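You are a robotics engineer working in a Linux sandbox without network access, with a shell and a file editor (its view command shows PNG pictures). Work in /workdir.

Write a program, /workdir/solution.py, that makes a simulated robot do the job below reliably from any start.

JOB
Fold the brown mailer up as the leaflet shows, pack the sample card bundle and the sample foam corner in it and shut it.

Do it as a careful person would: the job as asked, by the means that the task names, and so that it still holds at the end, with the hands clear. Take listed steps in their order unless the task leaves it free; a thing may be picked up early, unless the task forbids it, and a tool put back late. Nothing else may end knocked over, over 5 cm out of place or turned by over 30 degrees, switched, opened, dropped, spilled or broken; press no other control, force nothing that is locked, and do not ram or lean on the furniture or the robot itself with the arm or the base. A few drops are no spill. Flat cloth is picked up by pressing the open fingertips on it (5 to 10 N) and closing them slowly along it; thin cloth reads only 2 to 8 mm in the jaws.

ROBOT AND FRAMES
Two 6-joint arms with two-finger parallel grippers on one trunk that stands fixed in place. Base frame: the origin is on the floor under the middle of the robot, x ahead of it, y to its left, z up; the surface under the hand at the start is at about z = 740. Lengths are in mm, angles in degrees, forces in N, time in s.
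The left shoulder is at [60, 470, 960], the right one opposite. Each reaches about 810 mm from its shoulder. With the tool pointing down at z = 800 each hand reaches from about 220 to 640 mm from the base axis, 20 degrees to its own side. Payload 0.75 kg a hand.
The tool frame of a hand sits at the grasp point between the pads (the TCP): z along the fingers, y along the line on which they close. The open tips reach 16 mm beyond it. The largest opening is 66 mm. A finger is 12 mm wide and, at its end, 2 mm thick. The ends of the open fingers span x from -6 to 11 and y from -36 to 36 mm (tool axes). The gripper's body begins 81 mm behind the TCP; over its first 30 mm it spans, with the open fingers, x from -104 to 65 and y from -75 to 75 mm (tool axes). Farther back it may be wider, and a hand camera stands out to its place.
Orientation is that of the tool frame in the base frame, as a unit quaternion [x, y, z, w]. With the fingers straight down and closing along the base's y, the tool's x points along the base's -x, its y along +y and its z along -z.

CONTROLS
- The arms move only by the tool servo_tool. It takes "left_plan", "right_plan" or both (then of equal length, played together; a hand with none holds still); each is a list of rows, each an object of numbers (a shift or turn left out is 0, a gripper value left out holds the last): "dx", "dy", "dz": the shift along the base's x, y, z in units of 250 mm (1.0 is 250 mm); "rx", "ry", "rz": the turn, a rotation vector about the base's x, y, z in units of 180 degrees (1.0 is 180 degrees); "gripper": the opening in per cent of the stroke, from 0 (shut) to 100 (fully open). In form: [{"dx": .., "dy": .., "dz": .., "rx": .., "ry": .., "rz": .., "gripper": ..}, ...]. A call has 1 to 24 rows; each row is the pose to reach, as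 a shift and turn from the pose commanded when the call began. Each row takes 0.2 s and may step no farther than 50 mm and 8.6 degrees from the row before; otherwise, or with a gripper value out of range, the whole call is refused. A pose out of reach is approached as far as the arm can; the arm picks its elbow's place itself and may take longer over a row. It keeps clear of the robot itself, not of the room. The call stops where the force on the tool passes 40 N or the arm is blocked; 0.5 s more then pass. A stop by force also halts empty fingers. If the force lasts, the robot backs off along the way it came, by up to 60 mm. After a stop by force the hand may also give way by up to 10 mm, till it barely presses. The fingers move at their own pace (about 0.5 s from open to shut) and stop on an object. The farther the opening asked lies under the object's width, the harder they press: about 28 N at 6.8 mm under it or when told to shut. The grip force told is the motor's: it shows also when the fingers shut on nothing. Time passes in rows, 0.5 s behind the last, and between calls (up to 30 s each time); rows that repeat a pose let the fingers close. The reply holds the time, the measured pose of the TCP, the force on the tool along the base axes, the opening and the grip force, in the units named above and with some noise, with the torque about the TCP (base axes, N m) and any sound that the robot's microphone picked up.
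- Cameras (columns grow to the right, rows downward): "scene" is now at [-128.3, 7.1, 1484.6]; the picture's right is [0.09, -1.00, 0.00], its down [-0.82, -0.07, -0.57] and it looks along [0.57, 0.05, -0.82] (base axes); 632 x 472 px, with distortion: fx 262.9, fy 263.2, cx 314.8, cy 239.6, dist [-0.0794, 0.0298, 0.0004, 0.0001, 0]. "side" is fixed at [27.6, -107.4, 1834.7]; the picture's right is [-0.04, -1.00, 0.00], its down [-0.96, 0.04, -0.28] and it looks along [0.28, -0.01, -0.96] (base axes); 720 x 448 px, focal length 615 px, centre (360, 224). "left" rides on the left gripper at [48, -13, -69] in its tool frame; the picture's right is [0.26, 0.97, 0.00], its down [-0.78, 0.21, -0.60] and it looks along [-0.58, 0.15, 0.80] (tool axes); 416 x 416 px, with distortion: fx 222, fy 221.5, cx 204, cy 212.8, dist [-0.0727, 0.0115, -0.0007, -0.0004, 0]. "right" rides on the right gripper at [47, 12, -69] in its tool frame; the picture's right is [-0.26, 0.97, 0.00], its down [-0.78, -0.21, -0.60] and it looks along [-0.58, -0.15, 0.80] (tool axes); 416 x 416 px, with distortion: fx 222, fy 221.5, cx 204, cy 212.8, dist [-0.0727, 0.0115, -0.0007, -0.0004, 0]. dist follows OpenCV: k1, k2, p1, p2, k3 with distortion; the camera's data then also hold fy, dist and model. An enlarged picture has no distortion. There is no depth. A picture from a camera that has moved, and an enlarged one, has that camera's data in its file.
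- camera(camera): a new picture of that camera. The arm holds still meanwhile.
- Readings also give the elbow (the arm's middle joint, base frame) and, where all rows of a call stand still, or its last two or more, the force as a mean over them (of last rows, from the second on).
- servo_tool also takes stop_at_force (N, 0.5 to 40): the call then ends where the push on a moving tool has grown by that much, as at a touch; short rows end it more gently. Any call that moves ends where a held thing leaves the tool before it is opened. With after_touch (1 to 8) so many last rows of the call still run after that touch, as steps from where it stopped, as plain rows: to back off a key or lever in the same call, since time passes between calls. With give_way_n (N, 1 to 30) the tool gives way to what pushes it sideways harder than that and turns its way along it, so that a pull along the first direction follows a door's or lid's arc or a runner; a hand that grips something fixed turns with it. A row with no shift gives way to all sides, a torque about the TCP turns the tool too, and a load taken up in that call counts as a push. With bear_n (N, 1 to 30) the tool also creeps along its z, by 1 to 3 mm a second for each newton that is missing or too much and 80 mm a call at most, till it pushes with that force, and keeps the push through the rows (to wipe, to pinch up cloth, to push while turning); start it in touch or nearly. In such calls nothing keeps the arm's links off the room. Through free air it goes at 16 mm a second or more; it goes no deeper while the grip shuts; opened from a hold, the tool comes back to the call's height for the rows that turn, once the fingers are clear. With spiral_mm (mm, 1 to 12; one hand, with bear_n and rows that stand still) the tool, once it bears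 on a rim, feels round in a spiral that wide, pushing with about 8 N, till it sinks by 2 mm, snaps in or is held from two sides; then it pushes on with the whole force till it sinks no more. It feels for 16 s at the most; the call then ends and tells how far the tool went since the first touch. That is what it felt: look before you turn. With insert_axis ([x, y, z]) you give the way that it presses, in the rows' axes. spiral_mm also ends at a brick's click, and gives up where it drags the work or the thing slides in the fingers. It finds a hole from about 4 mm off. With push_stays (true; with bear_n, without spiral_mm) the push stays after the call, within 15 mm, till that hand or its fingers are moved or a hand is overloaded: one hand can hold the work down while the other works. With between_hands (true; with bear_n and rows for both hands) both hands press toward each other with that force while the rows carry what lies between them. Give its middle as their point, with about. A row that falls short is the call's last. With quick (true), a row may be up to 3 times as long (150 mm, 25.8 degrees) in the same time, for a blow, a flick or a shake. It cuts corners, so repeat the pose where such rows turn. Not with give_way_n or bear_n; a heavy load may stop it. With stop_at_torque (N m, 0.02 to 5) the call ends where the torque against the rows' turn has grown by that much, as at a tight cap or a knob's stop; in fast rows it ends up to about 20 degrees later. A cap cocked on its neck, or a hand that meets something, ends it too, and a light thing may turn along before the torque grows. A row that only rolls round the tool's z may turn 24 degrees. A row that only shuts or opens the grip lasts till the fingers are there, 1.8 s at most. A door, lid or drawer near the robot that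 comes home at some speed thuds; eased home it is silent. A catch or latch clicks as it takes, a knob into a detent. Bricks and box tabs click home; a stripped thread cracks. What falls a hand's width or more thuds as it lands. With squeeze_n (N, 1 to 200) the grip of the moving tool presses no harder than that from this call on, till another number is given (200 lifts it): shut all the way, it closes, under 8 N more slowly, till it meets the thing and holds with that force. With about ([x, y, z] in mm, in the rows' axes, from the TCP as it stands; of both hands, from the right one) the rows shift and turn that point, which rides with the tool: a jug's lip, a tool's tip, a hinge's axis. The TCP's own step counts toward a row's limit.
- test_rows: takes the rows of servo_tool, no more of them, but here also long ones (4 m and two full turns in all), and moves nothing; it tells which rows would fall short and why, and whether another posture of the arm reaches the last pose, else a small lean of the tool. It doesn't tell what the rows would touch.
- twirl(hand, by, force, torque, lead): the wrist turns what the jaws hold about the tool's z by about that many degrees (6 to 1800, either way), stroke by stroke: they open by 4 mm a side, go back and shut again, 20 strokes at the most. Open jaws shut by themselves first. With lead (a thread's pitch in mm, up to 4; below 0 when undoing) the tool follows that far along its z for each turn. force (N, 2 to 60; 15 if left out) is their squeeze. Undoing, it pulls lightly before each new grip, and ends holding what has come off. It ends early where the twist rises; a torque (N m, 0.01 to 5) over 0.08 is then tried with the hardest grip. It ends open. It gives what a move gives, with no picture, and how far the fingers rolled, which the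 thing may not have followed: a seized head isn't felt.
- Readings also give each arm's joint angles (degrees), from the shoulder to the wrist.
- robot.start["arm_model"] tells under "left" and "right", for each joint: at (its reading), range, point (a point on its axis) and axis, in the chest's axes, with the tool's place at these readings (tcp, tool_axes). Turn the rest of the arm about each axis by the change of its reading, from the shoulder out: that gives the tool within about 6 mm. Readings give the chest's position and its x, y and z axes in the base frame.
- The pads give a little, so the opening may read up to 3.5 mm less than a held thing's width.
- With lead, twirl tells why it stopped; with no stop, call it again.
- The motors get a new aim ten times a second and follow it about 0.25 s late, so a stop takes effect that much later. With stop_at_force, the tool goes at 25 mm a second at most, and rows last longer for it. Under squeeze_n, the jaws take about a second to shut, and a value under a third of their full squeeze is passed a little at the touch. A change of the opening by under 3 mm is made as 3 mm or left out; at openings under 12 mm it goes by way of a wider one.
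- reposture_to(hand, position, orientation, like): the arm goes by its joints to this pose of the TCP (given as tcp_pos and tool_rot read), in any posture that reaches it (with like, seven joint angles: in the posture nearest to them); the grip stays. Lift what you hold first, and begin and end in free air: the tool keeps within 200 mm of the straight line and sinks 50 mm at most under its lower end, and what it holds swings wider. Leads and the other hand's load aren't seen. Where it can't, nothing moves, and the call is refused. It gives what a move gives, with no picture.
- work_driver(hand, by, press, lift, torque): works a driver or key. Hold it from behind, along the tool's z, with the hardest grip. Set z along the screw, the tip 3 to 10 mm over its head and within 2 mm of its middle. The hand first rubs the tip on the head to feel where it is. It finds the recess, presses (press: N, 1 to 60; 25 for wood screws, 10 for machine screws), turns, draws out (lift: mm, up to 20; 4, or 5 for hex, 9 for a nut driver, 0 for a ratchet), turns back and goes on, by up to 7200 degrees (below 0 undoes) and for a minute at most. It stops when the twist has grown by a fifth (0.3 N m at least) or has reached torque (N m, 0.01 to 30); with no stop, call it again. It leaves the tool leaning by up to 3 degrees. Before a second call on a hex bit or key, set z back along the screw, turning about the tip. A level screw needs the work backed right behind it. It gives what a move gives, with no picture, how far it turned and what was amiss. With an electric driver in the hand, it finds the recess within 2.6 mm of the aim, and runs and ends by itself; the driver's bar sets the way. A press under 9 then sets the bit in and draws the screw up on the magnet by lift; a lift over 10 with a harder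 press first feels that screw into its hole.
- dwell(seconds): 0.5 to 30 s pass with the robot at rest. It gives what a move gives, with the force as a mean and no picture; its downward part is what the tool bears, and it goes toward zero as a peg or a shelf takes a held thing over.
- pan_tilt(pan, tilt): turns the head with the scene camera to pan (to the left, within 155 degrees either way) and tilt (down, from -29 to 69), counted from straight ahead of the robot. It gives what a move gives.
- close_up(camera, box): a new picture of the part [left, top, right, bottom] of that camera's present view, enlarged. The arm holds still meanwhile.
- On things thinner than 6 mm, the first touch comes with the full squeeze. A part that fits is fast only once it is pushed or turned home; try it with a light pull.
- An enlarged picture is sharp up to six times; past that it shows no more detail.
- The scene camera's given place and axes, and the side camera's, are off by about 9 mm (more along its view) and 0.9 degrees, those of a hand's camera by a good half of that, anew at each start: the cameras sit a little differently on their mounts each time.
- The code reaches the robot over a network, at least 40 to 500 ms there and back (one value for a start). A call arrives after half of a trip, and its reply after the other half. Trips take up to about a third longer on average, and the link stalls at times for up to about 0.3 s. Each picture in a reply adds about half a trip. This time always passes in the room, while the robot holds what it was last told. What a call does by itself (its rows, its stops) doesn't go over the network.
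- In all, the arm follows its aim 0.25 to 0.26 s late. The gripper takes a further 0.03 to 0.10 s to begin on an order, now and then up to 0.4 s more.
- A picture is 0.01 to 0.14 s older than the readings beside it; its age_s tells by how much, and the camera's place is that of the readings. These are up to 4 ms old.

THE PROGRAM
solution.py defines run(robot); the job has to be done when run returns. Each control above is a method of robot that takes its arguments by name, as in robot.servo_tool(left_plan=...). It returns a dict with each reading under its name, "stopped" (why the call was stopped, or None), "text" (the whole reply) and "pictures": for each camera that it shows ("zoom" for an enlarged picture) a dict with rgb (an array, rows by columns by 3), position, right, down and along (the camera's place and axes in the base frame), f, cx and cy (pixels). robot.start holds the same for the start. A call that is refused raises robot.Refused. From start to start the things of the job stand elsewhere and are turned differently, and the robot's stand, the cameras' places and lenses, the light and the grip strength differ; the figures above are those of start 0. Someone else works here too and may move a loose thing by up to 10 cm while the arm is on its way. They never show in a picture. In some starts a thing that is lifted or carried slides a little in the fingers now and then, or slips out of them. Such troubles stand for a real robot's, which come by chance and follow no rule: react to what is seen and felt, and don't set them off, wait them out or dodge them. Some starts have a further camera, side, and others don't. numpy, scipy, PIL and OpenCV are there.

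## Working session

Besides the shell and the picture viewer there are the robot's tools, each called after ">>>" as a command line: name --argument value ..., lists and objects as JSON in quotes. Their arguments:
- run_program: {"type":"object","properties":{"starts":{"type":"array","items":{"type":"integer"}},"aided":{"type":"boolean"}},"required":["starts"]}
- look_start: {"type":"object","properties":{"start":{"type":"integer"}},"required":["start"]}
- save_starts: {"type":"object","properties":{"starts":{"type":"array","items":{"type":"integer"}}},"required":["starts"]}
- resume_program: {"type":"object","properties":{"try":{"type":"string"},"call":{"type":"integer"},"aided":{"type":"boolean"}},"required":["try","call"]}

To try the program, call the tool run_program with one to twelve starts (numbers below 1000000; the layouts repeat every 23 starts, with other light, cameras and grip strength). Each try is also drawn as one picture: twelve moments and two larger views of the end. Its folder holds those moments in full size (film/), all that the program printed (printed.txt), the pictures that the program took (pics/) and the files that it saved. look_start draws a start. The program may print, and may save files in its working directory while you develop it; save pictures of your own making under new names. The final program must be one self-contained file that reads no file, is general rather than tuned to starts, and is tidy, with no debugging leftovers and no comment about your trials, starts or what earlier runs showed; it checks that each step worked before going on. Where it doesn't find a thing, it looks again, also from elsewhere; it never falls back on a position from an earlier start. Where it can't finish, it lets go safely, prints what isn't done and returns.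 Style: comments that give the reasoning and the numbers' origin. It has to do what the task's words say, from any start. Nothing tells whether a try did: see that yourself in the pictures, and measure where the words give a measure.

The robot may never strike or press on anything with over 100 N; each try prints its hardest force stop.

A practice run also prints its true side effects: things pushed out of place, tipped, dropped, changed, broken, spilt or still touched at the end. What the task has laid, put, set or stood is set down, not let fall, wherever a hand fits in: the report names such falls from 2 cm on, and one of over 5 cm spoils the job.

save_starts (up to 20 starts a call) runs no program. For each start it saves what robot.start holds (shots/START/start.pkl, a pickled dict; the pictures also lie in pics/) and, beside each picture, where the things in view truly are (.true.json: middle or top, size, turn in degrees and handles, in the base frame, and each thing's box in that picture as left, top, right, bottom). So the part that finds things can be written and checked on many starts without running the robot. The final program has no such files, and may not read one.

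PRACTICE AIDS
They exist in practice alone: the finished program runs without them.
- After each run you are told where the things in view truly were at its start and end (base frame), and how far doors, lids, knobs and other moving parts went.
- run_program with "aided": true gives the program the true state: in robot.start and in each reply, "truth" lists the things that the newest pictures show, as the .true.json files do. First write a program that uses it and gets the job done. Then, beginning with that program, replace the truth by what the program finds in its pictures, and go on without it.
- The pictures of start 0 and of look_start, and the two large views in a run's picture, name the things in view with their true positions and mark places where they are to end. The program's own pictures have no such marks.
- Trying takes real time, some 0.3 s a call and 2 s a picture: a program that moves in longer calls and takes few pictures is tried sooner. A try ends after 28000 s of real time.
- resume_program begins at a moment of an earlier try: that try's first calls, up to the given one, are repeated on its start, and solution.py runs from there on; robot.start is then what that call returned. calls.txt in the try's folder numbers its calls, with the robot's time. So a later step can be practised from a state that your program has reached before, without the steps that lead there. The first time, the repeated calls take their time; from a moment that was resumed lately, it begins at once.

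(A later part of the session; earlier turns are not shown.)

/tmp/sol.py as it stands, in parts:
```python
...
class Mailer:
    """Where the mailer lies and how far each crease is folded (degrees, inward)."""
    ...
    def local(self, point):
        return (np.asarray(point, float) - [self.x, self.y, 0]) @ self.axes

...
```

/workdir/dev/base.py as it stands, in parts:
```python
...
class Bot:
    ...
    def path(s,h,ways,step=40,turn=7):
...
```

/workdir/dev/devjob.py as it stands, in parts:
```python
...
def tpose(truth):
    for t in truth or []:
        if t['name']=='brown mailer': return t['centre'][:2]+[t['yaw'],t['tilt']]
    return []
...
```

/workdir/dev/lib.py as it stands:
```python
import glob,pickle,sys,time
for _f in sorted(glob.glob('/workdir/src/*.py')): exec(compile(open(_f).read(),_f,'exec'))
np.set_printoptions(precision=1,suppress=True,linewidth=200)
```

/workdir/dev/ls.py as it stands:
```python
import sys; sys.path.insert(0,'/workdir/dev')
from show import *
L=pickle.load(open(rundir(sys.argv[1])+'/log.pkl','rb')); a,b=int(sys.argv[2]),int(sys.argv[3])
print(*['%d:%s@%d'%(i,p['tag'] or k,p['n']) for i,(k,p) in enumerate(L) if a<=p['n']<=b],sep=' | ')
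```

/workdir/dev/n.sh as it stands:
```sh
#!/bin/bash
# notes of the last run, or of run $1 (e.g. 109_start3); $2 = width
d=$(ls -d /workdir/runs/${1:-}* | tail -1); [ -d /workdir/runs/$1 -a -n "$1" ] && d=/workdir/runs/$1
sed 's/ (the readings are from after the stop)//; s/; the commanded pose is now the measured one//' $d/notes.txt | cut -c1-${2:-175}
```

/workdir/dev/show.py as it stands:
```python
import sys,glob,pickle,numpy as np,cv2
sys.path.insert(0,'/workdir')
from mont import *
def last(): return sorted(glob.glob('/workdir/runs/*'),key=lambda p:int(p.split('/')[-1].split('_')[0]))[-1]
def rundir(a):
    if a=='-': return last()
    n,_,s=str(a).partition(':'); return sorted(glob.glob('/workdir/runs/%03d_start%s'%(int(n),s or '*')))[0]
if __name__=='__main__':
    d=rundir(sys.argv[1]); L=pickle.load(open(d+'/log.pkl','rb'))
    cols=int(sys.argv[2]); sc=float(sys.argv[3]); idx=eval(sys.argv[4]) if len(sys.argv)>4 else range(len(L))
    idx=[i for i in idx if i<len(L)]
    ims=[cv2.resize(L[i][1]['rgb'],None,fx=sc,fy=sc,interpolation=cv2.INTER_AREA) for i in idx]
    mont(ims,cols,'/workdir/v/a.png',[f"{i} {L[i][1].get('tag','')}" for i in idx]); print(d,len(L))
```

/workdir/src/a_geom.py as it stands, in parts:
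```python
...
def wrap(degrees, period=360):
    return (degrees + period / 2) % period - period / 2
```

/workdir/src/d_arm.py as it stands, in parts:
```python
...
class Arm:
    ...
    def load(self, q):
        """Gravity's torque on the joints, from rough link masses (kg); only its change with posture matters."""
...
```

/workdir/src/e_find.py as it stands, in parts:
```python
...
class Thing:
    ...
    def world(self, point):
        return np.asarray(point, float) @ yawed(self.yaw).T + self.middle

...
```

View /workdir/v/b.png

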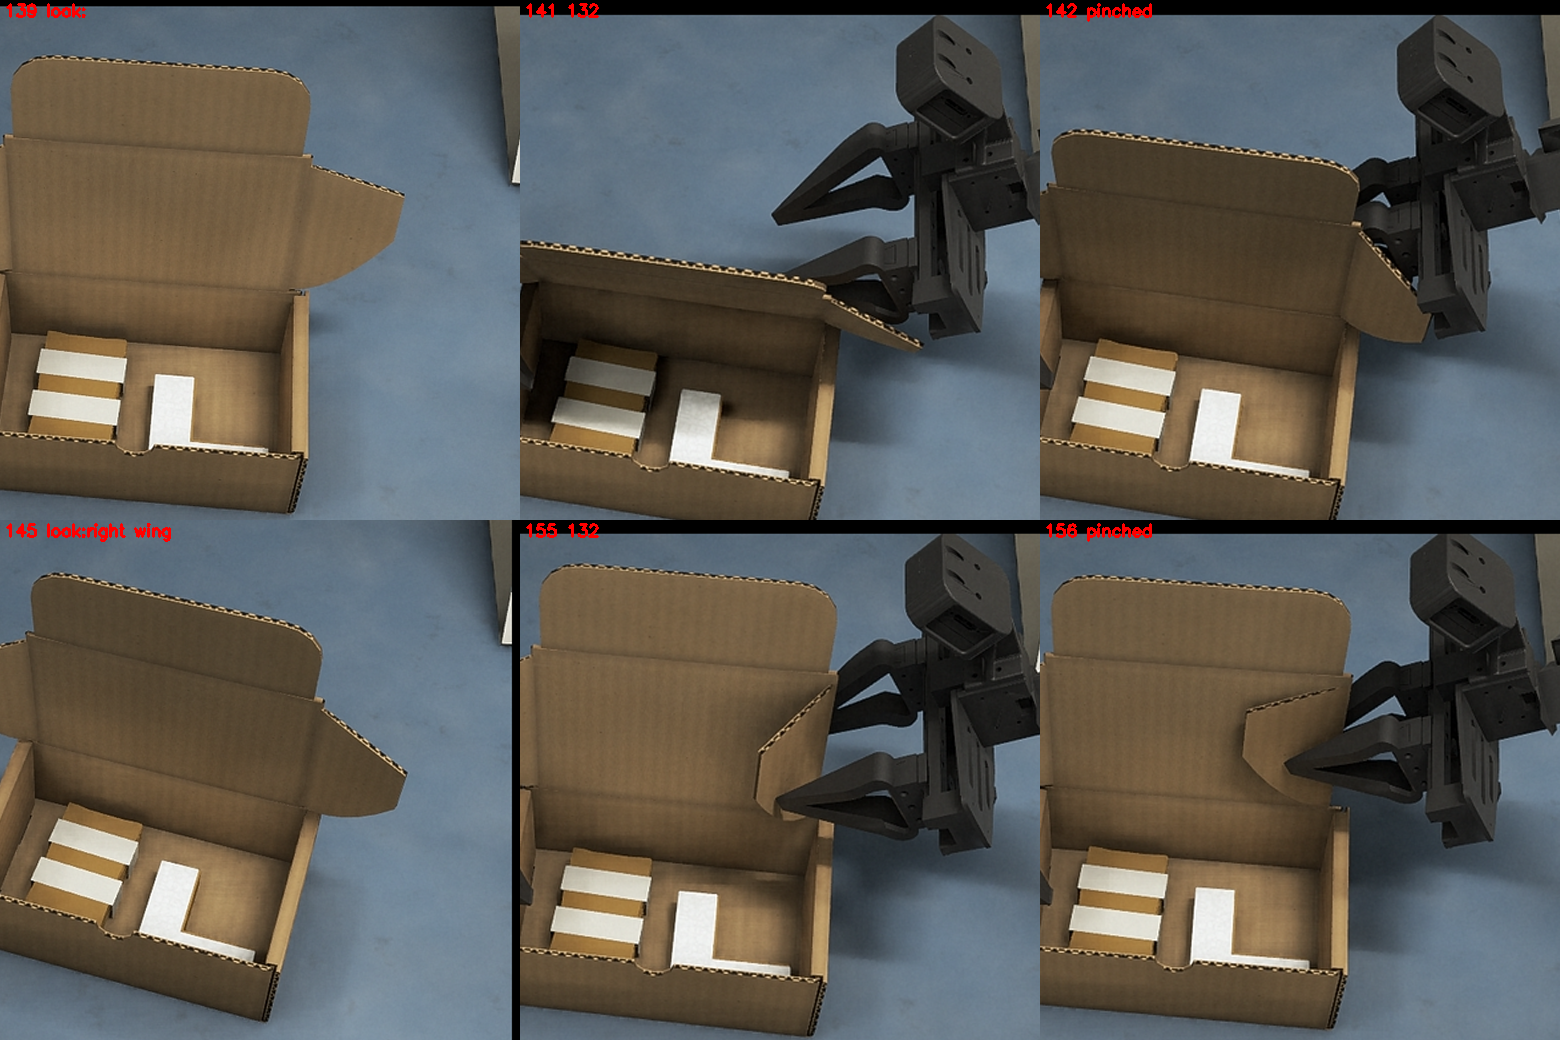

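View /workdir/v/c.png

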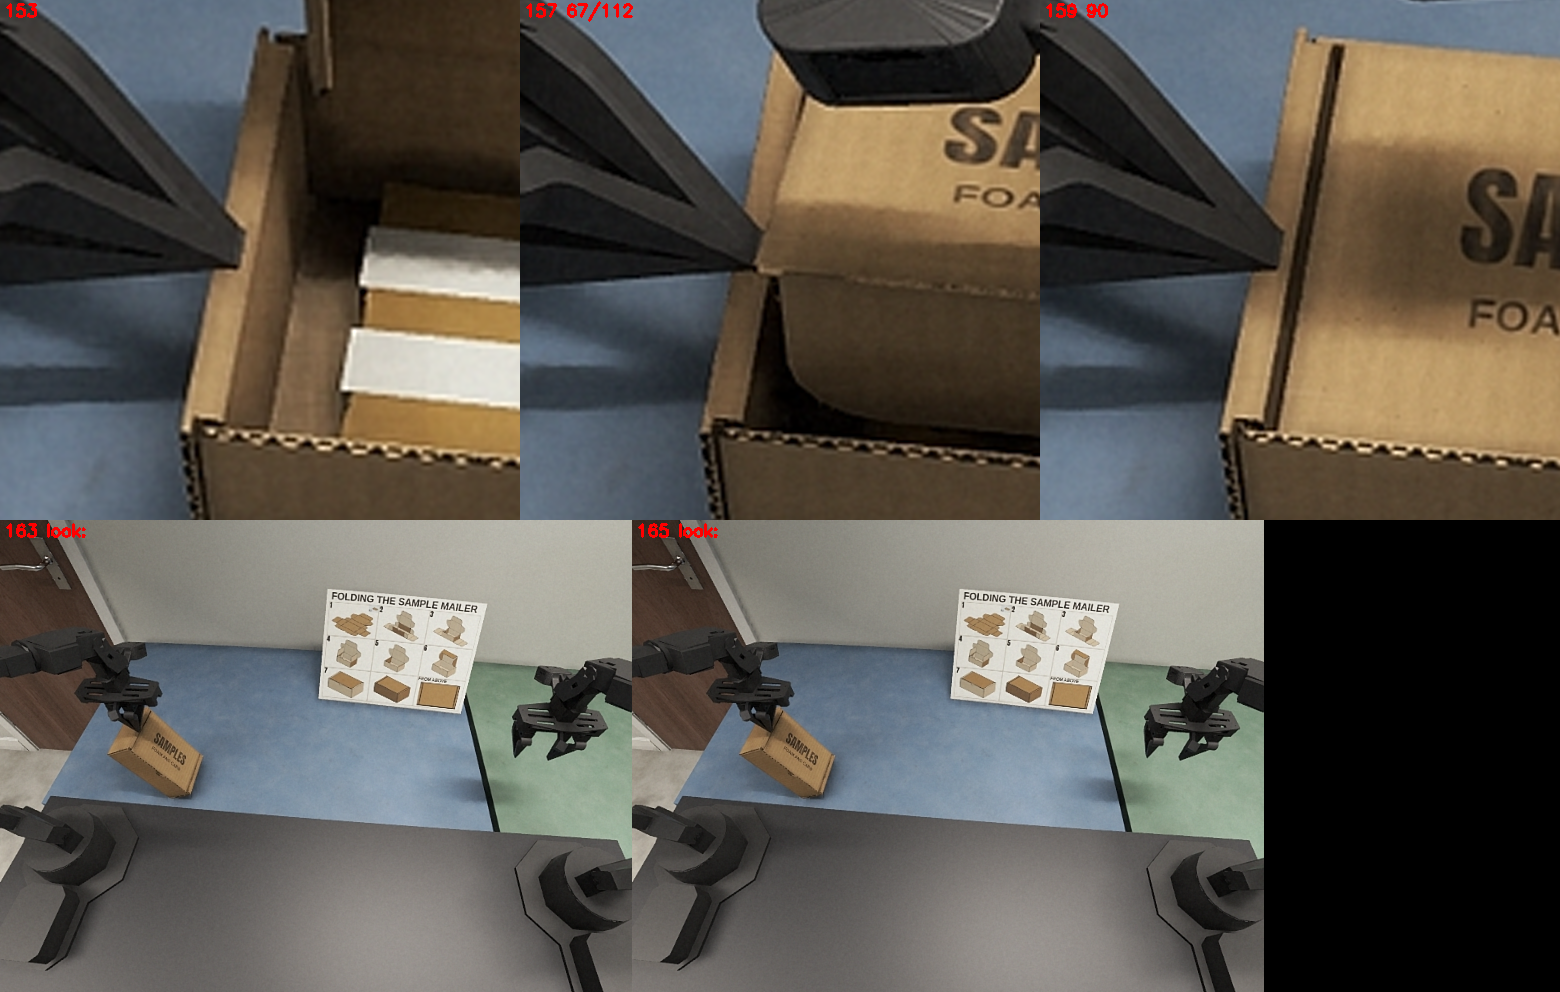

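```bash
cd /workdir; for s in 0 1 4 7 8 10 17; do echo "== $s"; dev/n.sh 110_start$s 250 | sed -n '/CK left/,/CK packed/p' | grep -E "load|park|pick|down|inspected|pushed|STOP|gripped" | sed 's/.*\]  c\[/ c[/' | tr '\n' ';' | sed 's/  */ /g'; echo; done; python3 - <<'E'
import sys; sys.path.insert(0,'/workdir/dev')
from devjob import *
for s in (0,1,4,7,8,10,17):
    L=pickle.load(open('/workdir/runs/110_start%d/log.pkl'%s,'rb'))
    ps=[p for k,p in L if p['tag'].startswith('look:right wing')]; p=ps[0]; tp=tpose(p['truth']); M=Mailer(*tp[:3]); M=Mailer(*M.world([0,0,0])[:2],tp[2])
    print(s,[(t['name'][7],np.round(M.local(np.array(t['centre'])-TABLE)).tolist(),round(wrap(t['yaw']-tp[2]))) for t in p['truth'] if t['name'].startswith('sample')])
E
python3 dev/ls.py 110:7 740 750
```

```text
== 0
 load card bundle 7.89; pick card bundle [ 1. -1. 0.] 0.0 0.85; gripped 49.3 [-392. 22.2 3.7]; down 49.3 [-25.6 -1.4 7.7]; inspected [-25. -1. 0.] 0.4 0.9; c[-46, 6, 11] yaw-3 t0 f[382, 71, 8] yaw169 t0; load foam corner 9.19; pick foam corner [0. 3. 0.] 0.0 0.8; gripped 22.8 [409. 47.4 3.1]; down 16.4 [18.1 -1.3 5. ]; inspected [ 39. -16. 0.] 0.52 0.78;
== 1
 load card bundle 1.86; pick card bundle [ 1. -2. 0.] 0.0 0.92; gripped 49.4 [-415.2 -63.1 3. ]; down 49.4 [-26.3 -0.3 7.2]; inspected [-26. -0.9 0. ] 0.18 0.87; c[-42, 3, 11] yaw-2 t0 f[367, 25, 8] yaw-59 t0; load foam corner 12.64; pick foam corner [-1. -1. 0.] 0.0 0.74; gripped 21.4 [369.3 44. 4.1]; down 16.3 [19.7 3.2 6.6]; inspected [ 42. -11.2 0. ] 0.25 0.77;
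== 4
 load card bundle 6.07; pick card bundle [-1. -2. 0.] -1.5 0.93; gripped 49.3 [-428. 104.2 3. ]; down 49.3 [-26.1 -0.4 6.4]; inspected [-25. 2.1 0. ] 1.77 0.87; c[-39, 1, 11] yaw-0 t0 f[330, -16, 8] yaw-60 t0; load foam corner 13.3; pick foam corner [-6. -2. 0.] -1.5 0.75; gripped 20.1 [332.7 6.3 3.3]; down 15.6 [18. 0.2 5.5]; inspected [ 36. -13.1 0. ] 0.33 0.73;
== 7
 load card bundle 6.62; pick card bundle [-1. -5. 0.] 0.0 0.94; gripped 49.3 [-430.8 63.8 4.1]; down 49.3 [-25.8 0.8 7.9]; inspected [-25.9 14.2 0. ] -179.55 0.85; c[-42, 2, 11] yaw-2 t0 f[372, 66, 8] yaw-151 t0; load foam corner 10.61; pick foam corner [-3. 3. 0.] -1.5 0.8; gripped 21.8 [398.2 58.8 2.3]; down 16.6 [17.6 2. 4.8]; inspected [ 38.9 -13.3 0. ] 0.06 0.77;
== 8
 load card bundle 8.49; pick card bundle [-2. -1. 0.] 0.0 0.95; gripped 49.3 [-431.8 21.5 3.6]; down 49.4 [-26.6 0.3 5.9]; inspected [-24. 2. 0.] -178.92 0.87; c[-44, 5, 11] yaw177 t0 f[334, 29, 8] yaw-10 t0; load foam corner 12.13; pick foam corner [-4. 0. 0.] 0.0 0.85; gripped 20.0 [317.2 37.1 2.2]; down 15.4 [17.2 0.4 5. ]; inspected [39. -5.9 0. ] 0.69 0.83;
== 10
 load card bundle 7.83; pick card bundle [2. 1. 0.] 0.0 0.94; gripped 49.2 [-400.2 37.1 4.3]; down 49.2 [-25. 1.5 6.2]; inspected [-24. 1.1 0. ] 0.2 0.86; c[-42, 0, 11] yaw-2 t0 f[416, -30, 8] yaw10 t0; load foam corner -2.47; pick foam corner [ 1. -2. 0.] 0.0 0.86; gripped 22.1 [434. -48. 3.1];STOP 579 stopped in row 8 (right hand): the held thing left the tool; load foam corner -2.26; pick foam corner [1. 0. 0.] 0.0 0.86; gripped 0.0 [433.6 -42.6 3.4]; load foam corner -2.42; pick foam corner [ 1. -2. 0.] 0.0 0.87; gripped 22.1 [347.3 -78.6 2.8]; down 15.6 [17.4 -4.9 5.7]; inspected [40. 7.9 0. ] -89.66 0.82;
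== 17
 load card bundle 9.35; pick card bundle [ 39. -33. 0.] -8.5 0.83; load card bundle 9.58; pick card bundle [-2. -3. 0.] 1.0 0.94; gripped 49.3 [-379.9 94.9 4. ]; down 49.3 [-28.2 2.5 7.6]; inspected [-27. 1.8 0. ] 178.86 0.85; c[-41, 0, 11] yaw177 t0 f[370, 26, 8] yaw-60 t0; load foam corner 13.09; pick foam corner [-3. -2. 0.] 1.5 0.82; gripped 22.1 [370. 50.7 3.5]; down 16.0 [18.1 0.9 5.6]; inspected [38.1 -9.7 0. ] -0.5 0.78;
0 [('c', [-393.0, -24.0, 8.0], 60), ('f', [389.0, 23.0, 8.0], 169)]
1 [('c', [-419.0, -88.0, 8.0], 118), ('f', [367.0, -37.0, 8.0], -62)]
4 [('c', [-432.0, 61.0, 8.0], 60), ('f', [328.0, -58.0, 8.0], -60)]
7 [('c', [-436.0, 24.0, 8.0], 60), ('f', [373.0, 22.0, 8.0], -151)]
8 [('c', [-431.0, -30.0, 8.0], -117), ('f', [339.0, -0.0, 8.0], -8)]
10 [('c', [-397.0, -11.0, 8.0], 60), ('f', [422.0, -66.0, 8.0], 10)]
17 [('c', [-423.0, -32.0, 8.0], -115), ('f', [374.0, 5.0, 8.0], -57)]
161:look:flap@747 | 162:look:flap@748 | 163:look:flap@749
```

```bash
cd /workdir; wc -l src/*.py; cat src/h_fold.py
```

```text
    61 src/a_geom.py
    87 src/b_model.py
   192 src/c_vision.py
   262 src/d_arm.py
   195 src/e_find.py
   174 src/f_cell.py
   129 src/g_hands.py
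   470 src/h_fold.py
   224 src/i_pack.py
   240 src/j_job.py
  2034 total
# ---------------------------------------------------------------- folding
def flank(hand):
    """The hand leaning so far outward that the finger's flank, not its end, bears on a double wall."""
    return aim([-1.3 * SIDE[hand], 0.1, -1], [0, -1, 0])


class Folder(Hands):
    def handles(self, goal):
        """For each hand a spot and an orientation to slide the mailer by: easy here and at the goal, and far apart."""
        folds, ends, options = self.mailer.folds, (self.mailer, goal), {}
        for hand, s in SIDE.items():
            leaning = [aim([0.1, 0.45 * s, -1], camera) for camera in ([0, -s, 0], [-1, 0, 0])]
            choices = [((s * x, y, 5), R) for x, y, creases in (
                (30, 15, []), (70, 15, [f'{hand} front ear', f'{hand} back ear']), (125, -15, [f'{hand} outer']), (125, 35, [f'{hand} outer']),
                (195, 0, [f'{hand} outer', f'{hand} inner']), (115, 85, ['back']), (60, 88, ['back']), (55, 170, ['back']))
                if all(abs(folds[name]) < 8 for name in creases) for R in leaning]
            if folds[f'{hand} inner'] + folds[f'{hand} top'] > 160:
                choices = [((s * 75, -24, 65), self.mailer.axes @ flank(hand))]
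            options[hand] = [(self.comfort(hand, [self.handle_way(m, *choice, -10) for m in ends], ends), choice) for choice in choices]

        def merit(pair):
            (left_margin, left), (right_margin, right) = pair
            apart = min((m.world(left[0]) - m.world(right[0]))[1] for m in ends)
            margins = np.array([left_margin, right_margin, (apart - 120) / 2])
            return (np.minimum(margins, 10) + 2 * np.minimum(margins, 0)).sum() + 0.04 * min(apart, 260)

        return [choice for _, choice in max(itertools.product(*options.values()), key=merit)]

    def handle_way(self, mailer, spot, R, lift=0, push=(0, 0, 0)):
        """A hand on a double wall turns with the mailer; a fingertip on a flat panel need not."""
        if spot[2] > 5:
            R = yawed(mailer.yaw - self.mailer.yaw) @ R
        return Way(mailer.world(spot) + lift * UP - R @ TIP, R, 0, push)

    def drag(self, goal):
        """Slides the mailer toward a place with both hands, turning it by 40 degrees at most."""
        start = self.mailer
        goal = start.toward(goal, min(1, 40 / max(abs(wrap(goal.yaw - start.yaw)), 1)))
        handles = dict(zip(HANDS, self.handles(goal)))
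        self.say('drag', *[h[0] for h in handles.values()])

        def at(hand, mailer, lift=0, push=(0, 0, 0)):
            return self.handle_way(mailer, *handles[hand], lift, push)

        self.swing(**{hand: at(hand, start, 105) for hand in HANDS})
        self.move({hand: [at(hand, start, 11)] for hand in HANDS})
        for hand in HANDS:
            self.press(hand, at(hand, start, 0, -13 * UP))
        along = {hand: at(hand, goal).p - at(hand, start).p for hand in HANDS}
        parts = np.linspace(0, 1, 2 + int(max(map(np.linalg.norm, along.values())) / 9))[1:]
        # The soft arms are led by the 3 N that the sliding takes.
        push = {hand: 3 * way / max(np.linalg.norm(way), 15) - 13 * UP for hand, way in along.items()}
        self.move({hand: [at(hand, start.toward(goal, part), 0, push[hand]) for part in parts] for hand in HANDS}, free=False)
        for hand in HANDS:
            self.shift(hand, 15 * UP, step=6, free=False)
        self.move({hand: [at(hand, goal, 105)] for hand in HANDS})
        self.rest(*HANDS)
        self.mailer = goal
        self.look()

    def place(self, goal, within=12):
        """Slides the mailer until it is near a place; a pull that left it short is made so much longer the next time."""
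        target = goal
        for _ in range(6):
            if self.mailer.off(goal) < within:
                return
            if self.mailer.off(goal) < 20 and self.mailer.off(target) < 20:
                target = Mailer(goal.x + (target.x - self.mailer.x) / 2, goal.y + (target.y - self.mailer.y) / 2, goal.yaw)
            self.drag(target)
        if self.mailer.off(goal) > 2 * within:
            raise Failed('the mailer could not be slid into place')

    def grip_at(self, crease, outward, camera):
        """Poses with one fingertip at a crease and the hand tilted away from the other finger."""
        crease, outward = np.array([*crease, 4.0]), np.array([*outward, 0.0])

        def grip(tilt, opening, width=None, inset=0, lift=0, force=0):
            R = rot(np.cross(outward, UP), tilt) @ aim(-UP, camera)
            return self.way(crease - inset * outward + lift * UP, R, opening, finger(R, -outward, width or opening), -force * UP)

        return grip

    def land(self, hand, grip, inset, force, clear=0.8):
        """Stands the inner fingertip on its spot with the outer one just off the table; returns that tilt.

        The board is 3 mm thick, which is less than 3 degrees across the open hand, so the level is found by touch.
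        """
        inward = self.mailer.axes.T @ (grip(0, OPEN, inset=1).p - grip(0, OPEN).p)
        spot = self.mailer.local(grip(0, OPEN, inset=inset).p + grip(0, OPEN).R @ TIP) + OPEN / 2 * inward

        def tips():
            R = self.arm[hand].pose()[1]
            return [self.where(hand, finger(R, self.mailer.axes @ inward * s, OPEN)) for s in (1, -1)]

        # The probing is done 4 mm farther out, where the outer finger is sure to find the table.
        self.swing(**{hand: grip(-2, OPEN, inset=inset - 4, lift=100)})
        self.settle(hand, grip(2, OPEN, inset=inset - 4, lift=12))
        self.press(hand, grip(2, OPEN, inset=inset - 4, force=14))
        board = tips()[0]
        self.touch(hand, grip(-6, OPEN, inset=inset - 4, force=9))
        wanted = np.clip(np.degrees((tips()[1][2] - board[2]) / OPEN) + clear, -2.8, -1)
        level, miss = wanted, (spot - board) @ inward - 4
        for _ in range(4):
            self.arm[hand].trim = self.arm[hand].trim + self.mailer.axes @ inward * miss
            self.touch(hand, grip(level + 1, OPEN, inset=inset, lift=8))
            self.press(hand, grip(level, OPEN, inset=inset, force=force))
            inner, outer = tips()
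            miss, tilt = (spot - inner) @ inward, np.degrees((outer[2] - inner[2]) / OPEN)
            self.say('landed', inner - spot, tilt, wanted, self.arm[hand].force)
            if tilt > wanted + 1.4:                  # the outer finger stands on the board's edge
                spot, miss = spot - 1.5 * inward, miss - 1.5
                continue
            level += wanted - tilt
            if abs(miss) < 1.8:
                break
        return level

    def first_lift(self, hand, grip, span, tilt, force=21):
        """Bites a flat panel between its crease and its free edge, span mm away, and tilts it up.

        Only the friction of the inner fingertip holds against the squeeze, so that is limited to 0.6 of the push.
        """
        while tilt > 25 and self.comfort(hand, [grip(tilt + 3, OPEN)]) == -np.inf:
            tilt -= 3
        level, shut = self.land(hand, grip, 1, force), span - 14
        self.touch(hand, *[grip(level, shut, (OPEN + span) / 2, inset=1, force=force)] * 2, steady=True, squeeze_n=0.6 * force)
        held = self.arm[hand].width
        self.say('bitten', held, self.reply[hand + '_grip_force'], self.arm[hand].force)
        if held > span - 11:
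            self.touch(hand, grip(tilt, shut, held, force=0.75 * force), turn=6)
            self.say('tilted', self.arm[hand].width, self.reply[hand + '_grip_force'], self.arm[hand].force)
            # Leaning by over 40 degrees, a fingertip catches in the board and would carry it off.
            self.touch(hand, grip(25, shut, held, force=12), turn=6)
        self.shift(hand, 0 * UP, OPEN, free=False, squeeze_n=200)
        self.shift(hand, 10 * UP, free=False)
        self.go(hand, grip(25, OPEN, lift=110))

    def side_way(self, hand, u, z, lean, opening, outer=False, Y=-12, push=(0, 0, 0), lift=0):
        """A pose for a side wall: the inner (or outer) fingertip u mm out from the middle, the hand leaning outward."""
        s = SIDE[hand]
        R = aim([-s * np.tan(np.radians(lean)), 0.08, -1], [0, 1, 0])
        return self.way([s * u, Y, z], R, opening, finger(R, [s if outer else -s, 0, 0], opening), push)

    def raise_side(self, hand):
        def at(radius, angle, opening=OPEN):
            return self.side_way(hand, HALF_X + radius * np.cos(np.radians(angle)), radius * np.sin(np.radians(angle)), 44, opening, True, Y=0)

        self.swing(**{hand: at(175, 31, 40)})
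        self.go(hand, at(145, 8, 40))
        self.touch(hand, at(138, 2, 40), at(79, 3, 40), step=9)
        self.note('under')
        for part in ((at(70, 15, 40), at(58, 28, 46)), (at(52, 45, 60),), (at(52, 62), at(54, 76))):
            self.touch(hand, *part, step=6)
            self.note('raised')
        self.touch(hand, at(60, 50), at(110, 28), step=14)
        self.go(hand, at(175, 36), at(205, 46))

    def roll_side(self, hand):
        s = SIDE[hand]

        def at(u, z, lean, opening, force=0):
            R = aim([-s * np.tan(np.radians(lean)), 0.22, -1], [0, 1, 0])
            return self.way([s * u, 10, z], R, opening, finger(R, [-s, 0, 0], opening), -force * UP)

        if self.mailer.folds[f'{hand} top'] < 20:
            start = (200, 76, 1)
            over = ((160, 85, 3), (107, 92, 7), (90, 88, 10), (74, 81, 10), (63, 72, 10), (60, 60, 10))
        else:
            # A wall that has sprung back lies like a roof; the outer finger has to pass under its ridge.
            start = (125, 88, 35)
            over = ((90, 88, 35), (62, 85, 35), (60, 72, 25), (60, 60, 15))
        self.swing(**{hand: at(start[0], 170, start[2], OPEN)})
        self.go(hand, at(*start, OPEN))
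        self.touch(hand, *[at(*place, OPEN) for place in over], at(60, 58, 10, 44), step=5, turn=3)
        self.note('roll 60')
        self.touch(hand, at(61, 51, 8, 39), at(66, 46, 5, 33), at(74, 45, 2, 24), at(80, 46, 0, 17), at(86, 47, 0, 6, 2),
                   *[at(89, 47, 0, 0, 5)] * 3, step=5, turn=3)
        self.note('roll 89')

    def seat_side(self, hand):
        """While one hand squeezes the double wall, the other presses its ridge down until the tabs click.

        The jaws creep shut on three boards, 9 mm; if they stay wider, an ear is caught and pressing would only crush it.
        """
        s, other = SIDE[hand], OTHER[hand]
        for _ in range(6):
            if self.arm[hand].width > 9:
                self.wait(1)
        if self.arm[hand].width > 14:
            return
        middle = self.where(hand)
        lean, turn = np.radians([70, 35])
        fingers = [s * np.sin(lean) * np.cos(turn), np.sin(lean) * np.sin(turn), -np.cos(lean)]
        R = rot(fingers, 12 * s) @ aim(fingers, -UP)

        def at(back, lift, force=0):
            return self.way([middle[0] + 7 * s, middle[1] - 48, 75 + lift] - back * R[:, 2], R, 0, push=-force * UP)

        self.reposture(other, at(120, 30).p, at(120, 30).R, -1)
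        self.go(other, at(50, 10), at(0, 9), step=20)
        self.note('over')
        clicks, self.patience = self.clicks, self.patience + 2      # the tabs take nearly the robot's limit of 40 N
        self.press(other, at(0, 0, 8))
        self.touch(other, at(0, -1, 26))
        p, grip = self.arm[hand].pose(self.arm[hand].wanted)
        self.touch(hand, *[Way(p, grip, 0, -7 * UP)] * 3, squeeze_n=9)
        self.foot(hand, 'eased')
        for force in (29, 32, 35, 38):
            if self.clicks > clicks or self.arm[other].force[2] > 36 or not self.touch(other, at(0, -2, force)):
                break
            self.foot(hand, 'pressed %d' % force)
        for squeeze in (5, 3):
            if self.clicks == clicks:
                self.touch(hand, *[Way(p, grip, 0, -10 * UP)] * 3, squeeze_n=squeeze)
                self.foot(hand, 'eased %d' % squeeze)
        self.touch(hand, *[Way(p, grip, 20)] * 3, squeeze_n=200)
        self.foot(hand, 'opened')
        self.shift(other, 7 * UP, step=6, free=False)
        self.go(other, at(50, 6), at(120, 30))
        self.reposture(other, REST[other], DOWN)

    def hook_lid(self):
        """One finger slides under the lifted wing and raises the lid far enough for the hand to get behind it."""
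        def at(X, angle, lean=44, lift=0):
            # The tip keeps to the lower half of the gap under the wing; on the table it would jam.
            a, height = np.radians(angle), lift + 0.25 * min(self.mailer.folds['left wing'], 22) * (angle == 0) + 1.5 * (angle > 0)
            R = rot([1, 0, 0], 0.4 * angle) @ aim([np.tan(np.radians(lean)), 0, -1], [0, 1, 0])
            return self.way([X, HALF_Y + 122 * np.cos(a), height + 122 * np.sin(a)], R, 40, finger(R, [-1, 0, 0], 40))

        self.swing(left=at(-200, 0, lift=95))
        self.go('left', at(-160, 0, lift=10))
        self.touch('left', at(-150, 0), at(-108, 0), step=9)
        self.note('under')
        self.touch('left', at(-98, 8, 48), at(-92, 20, 55), at(-90, 35, 60), at(-90, 57, 60), step=9)
        self.note('hooked')
        self.touch('left', at(-92, 32, 60), at(-125, 12, 52), step=14)
        self.go('left', at(-190, 14, 52), at(-220, 14, 52, 70))

    def fold_back(self):
        def at(angle, radius, back, X=-56, force=0):
            a = np.radians(angle)
            return self.way([X, HALF_Y + radius * np.cos(a), 1.5 + radius * np.sin(a)], aim(-np.array(back), -UP), 0,
                            push=force * np.array([0, -np.sin(a), np.cos(a)]))

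        low, flat, steep = (-0.75, 0.38, 0.55), (-0.85, 0.45, 0.28), (-0.65, 0.55, 0.52)
        self.swing(left=at(29, 220, low, -150))
        self.go('left', at(8, 190, low, -115))
        self.touch('left', at(8.3, 177, low, -66), step=10)
        self.note('in')
        self.touch('left', at(20, 172, flat), at(33, 150, flat), at(45, 110, flat, force=1), at(58, 82, flat, force=1),
                   at(70, 68, flat, -50, 2), step=12)
        self.note('70')
        self.touch('left', at(85, 55, steep, -25, 3), at(100, 52, steep, -5, 4), at(114, 50, steep, 0, 6), at(128, 50, steep, 0, 10))
        self.note('over')
        self.touch('left', at(110, 51, steep, 0), at(85, 55, steep, -20), at(52, 60, steep), step=12)
        self.go('left', at(45, 150, steep, -200))

    def raise_front(self, hand):
        """Shuts the hand over the lifted wall, whose edge rides up the outer finger; True if it did."""
        grip = self.grip_at((SIDE[hand] * 48, -HALF_Y), (0, -1), [SIDE[hand], 0, 0])
        self.swing(**{hand: grip(-1, OPEN, inset=3, lift=110)})
        self.settle(hand, grip(-1, OPEN, inset=3, lift=45))
        self.press(hand, grip(-1, OPEN, inset=3, force=10))
        self.touch(hand, *[grip(-1, w, inset=3, force=10) for w in (58, 50, 40, 30, 20, 12)])
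        self.note('shut %.0f' % self.reply[hand + '_grip_force'])
        stood = self.arm[hand].width < 25
        if stood:
            self.touch(hand, grip(15, 12, inset=3, force=10))
        self.touch(hand, grip(0, 60, inset=6, lift=8), step=10)
        self.go(hand, grip(0, 60, inset=6, lift=100))
        return stood

    def overfold_front(self, hand):
        s = SIDE[hand]
        R = aim([-0.1 * s, 0.28, -1], [s, 0, 0])

        def at(angle, radius=50, force=0):
            a = np.radians(angle)
            return self.way([35 * s, -HALF_Y - radius * np.cos(a), 1.5 + radius * np.sin(a)], R, 0, push=force * np.array([0, np.sin(a), np.cos(a)]))

        self.swing(**{hand: at(60, 140)})
        self.go(hand, at(50, 100), at(29, 64))
        self.touch(hand, at(33, 54), at(45, 42, 1), at(70, 42, 1), at(100, 47, 3), at(130, force=5), step=8)
        self.note('130')
        self.touch(hand, at(143, force=13), at(154, force=24), step=3)
        self.note('152')
        self.touch(hand, at(140), at(110), at(80), at(60), step=14)
        self.go(hand, at(70, 140))

    def sweep_front_ear(self, hand):
        """Leads the ear past a right angle with one finger's inner face, low down, or the wall would fold instead."""
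        s = SIDE[hand]

        def at(angle, radius=40, z=10, opening=34):
            a, roll = np.radians([angle, np.clip(angle, -30, 90)])
            ahead = np.array([-s * np.sin(roll), np.cos(roll), 0])
            R = aim([0, np.interp(angle, [45, 95, 115], [0.14, 0, -0.15]), -1], [s * np.cos(roll), np.sin(roll), 0])
            return self.way([s * (90 + radius * np.cos(a)), radius * np.sin(a) - HALF_Y, z], R, opening, finger(R, -ahead, opening))

        self.swing(**{hand: at(-62, 42, 110, 50)})
        self.go(hand, at(-62, 42, 14, 50), step=20)
        self.touch(hand, *[at(a) for a in (-30, 0, 30, 60, 90, 112)], step=7, turn=7)
        self.note('112')
        self.touch(hand, at(90), at(65), at(42), step=12, turn=8)
        self.go(hand, at(42, 40, 85))

    def pinch_front_ear(self, hand):
        """One finger takes the ear on round while the other backs the wall, which would keep any outward bend."""
        s = SIDE[hand]
        R = aim([-0.2 * s, 0, -1], [s, 0, 0])

        def at(angle, radius, behind, z=34):
            a = np.radians(angle)
            opening = radius * np.sin(a) + behind
            return self.way([s * (90 + radius * np.cos(a)), radius * np.sin(a) - HALF_Y, z], R, opening, finger(R, [0, 1, 0], opening))

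        # The wall leans out by up to 19 mm at its top; the finger keeps clear of that until it is behind the wall.
        self.go(hand, at(10, 42, 26, 85), at(10, 42, 26), step=25)
        self.follow(hand, at(50, 34, 26), at(80, 32, 26), at(97, 32, 24))
        self.note('97')
        self.follow(hand, at(104, 32, 8), at(130, 32, 4))
        self.note('130')
        self.arm[hand].trim = self.arm[hand].trim / 2
        # 11 mm are the two boards and the wedge of a fold of 170 degrees, which springs back to a right angle.
        self.touch(hand, at(150, 33, 2), *[at(163, 34, 1)] * 3, step=7)
        self.note('pinched')
        self.arm[hand].trim = np.zeros(3)
        self.touch(hand, at(150, 33, 2), at(125, 32, 4), at(95, 32, 6), at(60, 36, 14), step=10)
        self.go(hand, at(55, 40, 14, 130))

    def fold_front_ear(self, hand):
        self.sweep_front_ear(hand)
        self.pinch_front_ear(hand)

    def fold_back_ear(self, hand):
        s = SIDE[hand]

        def at(angle, radius=42, up=18, lift=0):
            lean = np.interp(angle, [90, 160], [0, 1])
            R = aim([-s * (0.8 - 0.45 * lean), 0.12 * lean, -1], [s, 0, 0])
            return self.way(self.mailer.but({f'{hand} back ear': angle}).on(f'{hand} back ear', s * (90 + radius), HALF_Y + up) + lift * UP, R, 0)

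        def point(X, Y, z):
            return self.way([s * X, Y, z], aim([-s * 0.8, 0, -1], [s, 0, 0]), 0)

        self.swing(**{hand: point(230, 92, 110)})
        self.go(hand, point(175, 92, 14))
        self.touch(hand, point(134, 90, 10), step=10)
        self.touch(hand, *[at(a, 44, 12) for a in (0, 25, 50)])
        self.note('50')
        self.touch(hand, *[at(a) for a in (75, 100, 125)])
        self.note('125')
        self.touch(hand, at(150))
        self.note('150')
        self.touch(hand, at(115), at(90), at(60, 50), step=12, turn=8)
        self.go(hand, at(45, 75, lift=85))

    def clamp_ear(self, hand):
        """Grips a back ear and presses it down on the base: that stands the back wall upright and pins the mailer."""
        s, ear = SIDE[hand], f'{hand} back ear'
        now = self.mailer.folds['back']

        def at(wall, opening, lift=0, force=0):
            point = self.mailer.but({'back': wall, ear: 90}).on(ear, s * 123, HALF_Y + 22)
            R = aim([0, np.interp(wall, [55, 90], [0.05, 0.27]), -1], [0, 1, 0])
            return self.way(point + lift * UP, R, opening, push=-force * UP)

        self.swing(**{hand: at(now, 50, 90)})
        self.go(hand, at(now, 50), step=20)
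        self.touch(hand, at(now, 0), at(now, 0), at(now, 0), steady=True)
        self.note('gripped')
        self.touch(hand, *[at(wall, 0, force=force) for wall, force in zip(np.linspace(now, 92, 4)[1:], (4, 8, 20))])
        self.note('clamped')

    def hold_edge(self, hand, Y, force):
        """Bears on a double wall's outer edge with the flank lying flat, clear of the lid and its wings."""
        s = SIDE[hand]
        self.hold(hand, (s * 89, Y, 68), aim([-2.45 * s, 0, -1], [0, -1, 0]), force)

    def hold_wall(self, hand, Y, force):
        """Bears on a double wall with the finger's flank; its thin end would cut into the narrow top strip."""
        s = SIDE[hand]
        self.hold(hand, (s * 75, Y, 65), flank(hand), force)

    def wing_way(self, hand, angle, radius, opening, z=104, force=0):
        """The front fingertip on a circle round the wing's crease, which moves forward as the lid gives."""
        s, a = SIDE[hand], np.radians(angle)
        R = aim([-1.8 * s, 0, -1], [s, 0, 0])
        Y = HALF_Y - np.interp(angle, [0, 30, 60, 100], [0, 6, 6, 0]) - radius * np.sin(a)
        return self.way([s * (82 + radius * np.cos(a)), Y, z], R, opening, finger(R, [0, -1, 0], opening), -force * UP)

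    def pinch_wing(self, hand):
        """One finger sweeps the wing round while the other stays behind the lid; then they pinch the two flat."""
        def at(*place):
            return self.wing_way(hand, *place)

        self.swing(**{hand: at(-10, 130, 0, 200)})
        self.go(hand, at(-20, 75, 0, 130), at(-28, 42, 0))
        self.follow(hand, at(0, 38, 0), at(25, 38, 22), at(45, 38, 36), at(65, 38, 48), at(85, 38, 54), at(108, 38, 54), at(132, 38, 48))
        self.note('132')
        self.arm[hand].trim = self.arm[hand].trim / 2
        self.touch(hand, at(155, 37, 26), *[at(175, 37, 0)] * 3, step=9)
        self.shift(hand, 0 * UP, free=False)
        self.note('pinched')

    def release_wing(self, hand):
        def at(*place):
            return self.wing_way(hand, *place)

        self.arm[hand].trim = np.zeros(3)
        self.touch(hand, at(172, 37, 12), at(150, 40, 32), at(120, 48, 60), at(85, 56, 66), step=14)
        self.go(hand, at(30, 110, 66, 170))

    @staticmethod
    def lid_spot(hand, lid, flap, reach):
        """The place on the outside of the flap (reach > 0) or of the lid (reach < 0), counted from their crease."""
        a, b = np.radians([lid, lid + flap * (reach > 0)])
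        return np.array([SIDE[hand] * 15, HALF_Y - 109.5 * np.sin(a) - reach * np.sin(b) + 1.5 * np.cos(b),
                         64.4 + 109.5 * np.cos(a) + reach * np.cos(b) + 1.5 * np.sin(b)])

    def lid_way(self, hand, point, lean, opening, front=True, force=0):
        """The front (or back) fingertip at a point; high up the hand leans toward its shoulder to stay in reach."""
        s = SIDE[hand]
        R = aim([-s * np.interp(point[2], [90, 160], [0.2, 0.6]), np.tan(np.radians(lean)), -1], [s, 0, 0])
        return self.way(point, R, opening, finger(R, [0, -1 if front else 1, 0], opening), -force * UP)

    def fold_flap(self, hand):
        def at(flap, reach=42, lean=0):
            return self.lid_way(hand, self.lid_spot(hand, 3, flap, reach), lean, 0)

        self.swing(**{hand: at(0, 85)})
        self.go(hand, at(-20, 75), at(-28, 46), step=25)
        self.follow(hand, *[at(flap) for flap in (0, 25, 50, 75)])
        self.note('75')
        self.follow(hand, at(97, 40, 5), at(118, 40, 12))
        self.note('118')
        self.arm[hand].trim = np.zeros(3)
        self.touch(hand, at(90), at(60, 46), step=14)
        self.go(hand, at(45, 90))

    def shut_lid(self, hand):
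        """The front finger bends the flap and leads the lid down; the back finger then cradles the lid against it."""
        def spot(*place):
            return self.lid_spot(hand, *place)

        def at(*place):
            return self.lid_way(hand, *place)

        def cradle(lid, flap, reach, back):
            point = spot(lid, flap, reach)
            gap = spot(lid, flap, -back) - point
            return at(point, np.degrees(np.arctan2(gap[2], gap[1])), min(np.linalg.norm(gap), OPEN))

        lid, flap = self.mailer.folds['lid'], self.mailer.folds['flap']
        self.swing(**{hand: at(spot(lid, flap, 42) + 55 * UP, -5, 54)})
        self.go(hand, at(spot(lid, flap - 15, 48), -8, 54), step=25)
        self.follow(hand, at(spot(lid + 3, 85, 40), -10, 54), at(spot(lid + 2, 104, 40), -12, 49))
        self.note('0/104')
        self.follow(hand, cradle(lid + 4, 112, 39, 30), cradle(max(lid + 4, 22), 113, 38, 33))
        self.note('22/113')
        self.follow(hand, cradle(36, 115, 38, 40), cradle(50, 118, 38, 48))
        self.note('50/118')
        self.follow(hand, cradle(58, 118, 36, 48), cradle(67, 112, 28, 48))
        self.note('67/112')
        self.touch(hand, at(spot(72, 0, -42), 0, OPEN, False, 2), at(spot(80, 0, -40), -5, OPEN, False, 4))
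        self.note('80')
        self.touch(hand, at(spot(90, 0, -38), -5, OPEN, False, 12))
        self.note('90')
        self.touch(hand, at(spot(90, 0, -38) + 25 * UP, -5, OPEN, False))
        self.go(hand, at(spot(90, 0, -38) + 110 * UP, -5, OPEN, False))
```

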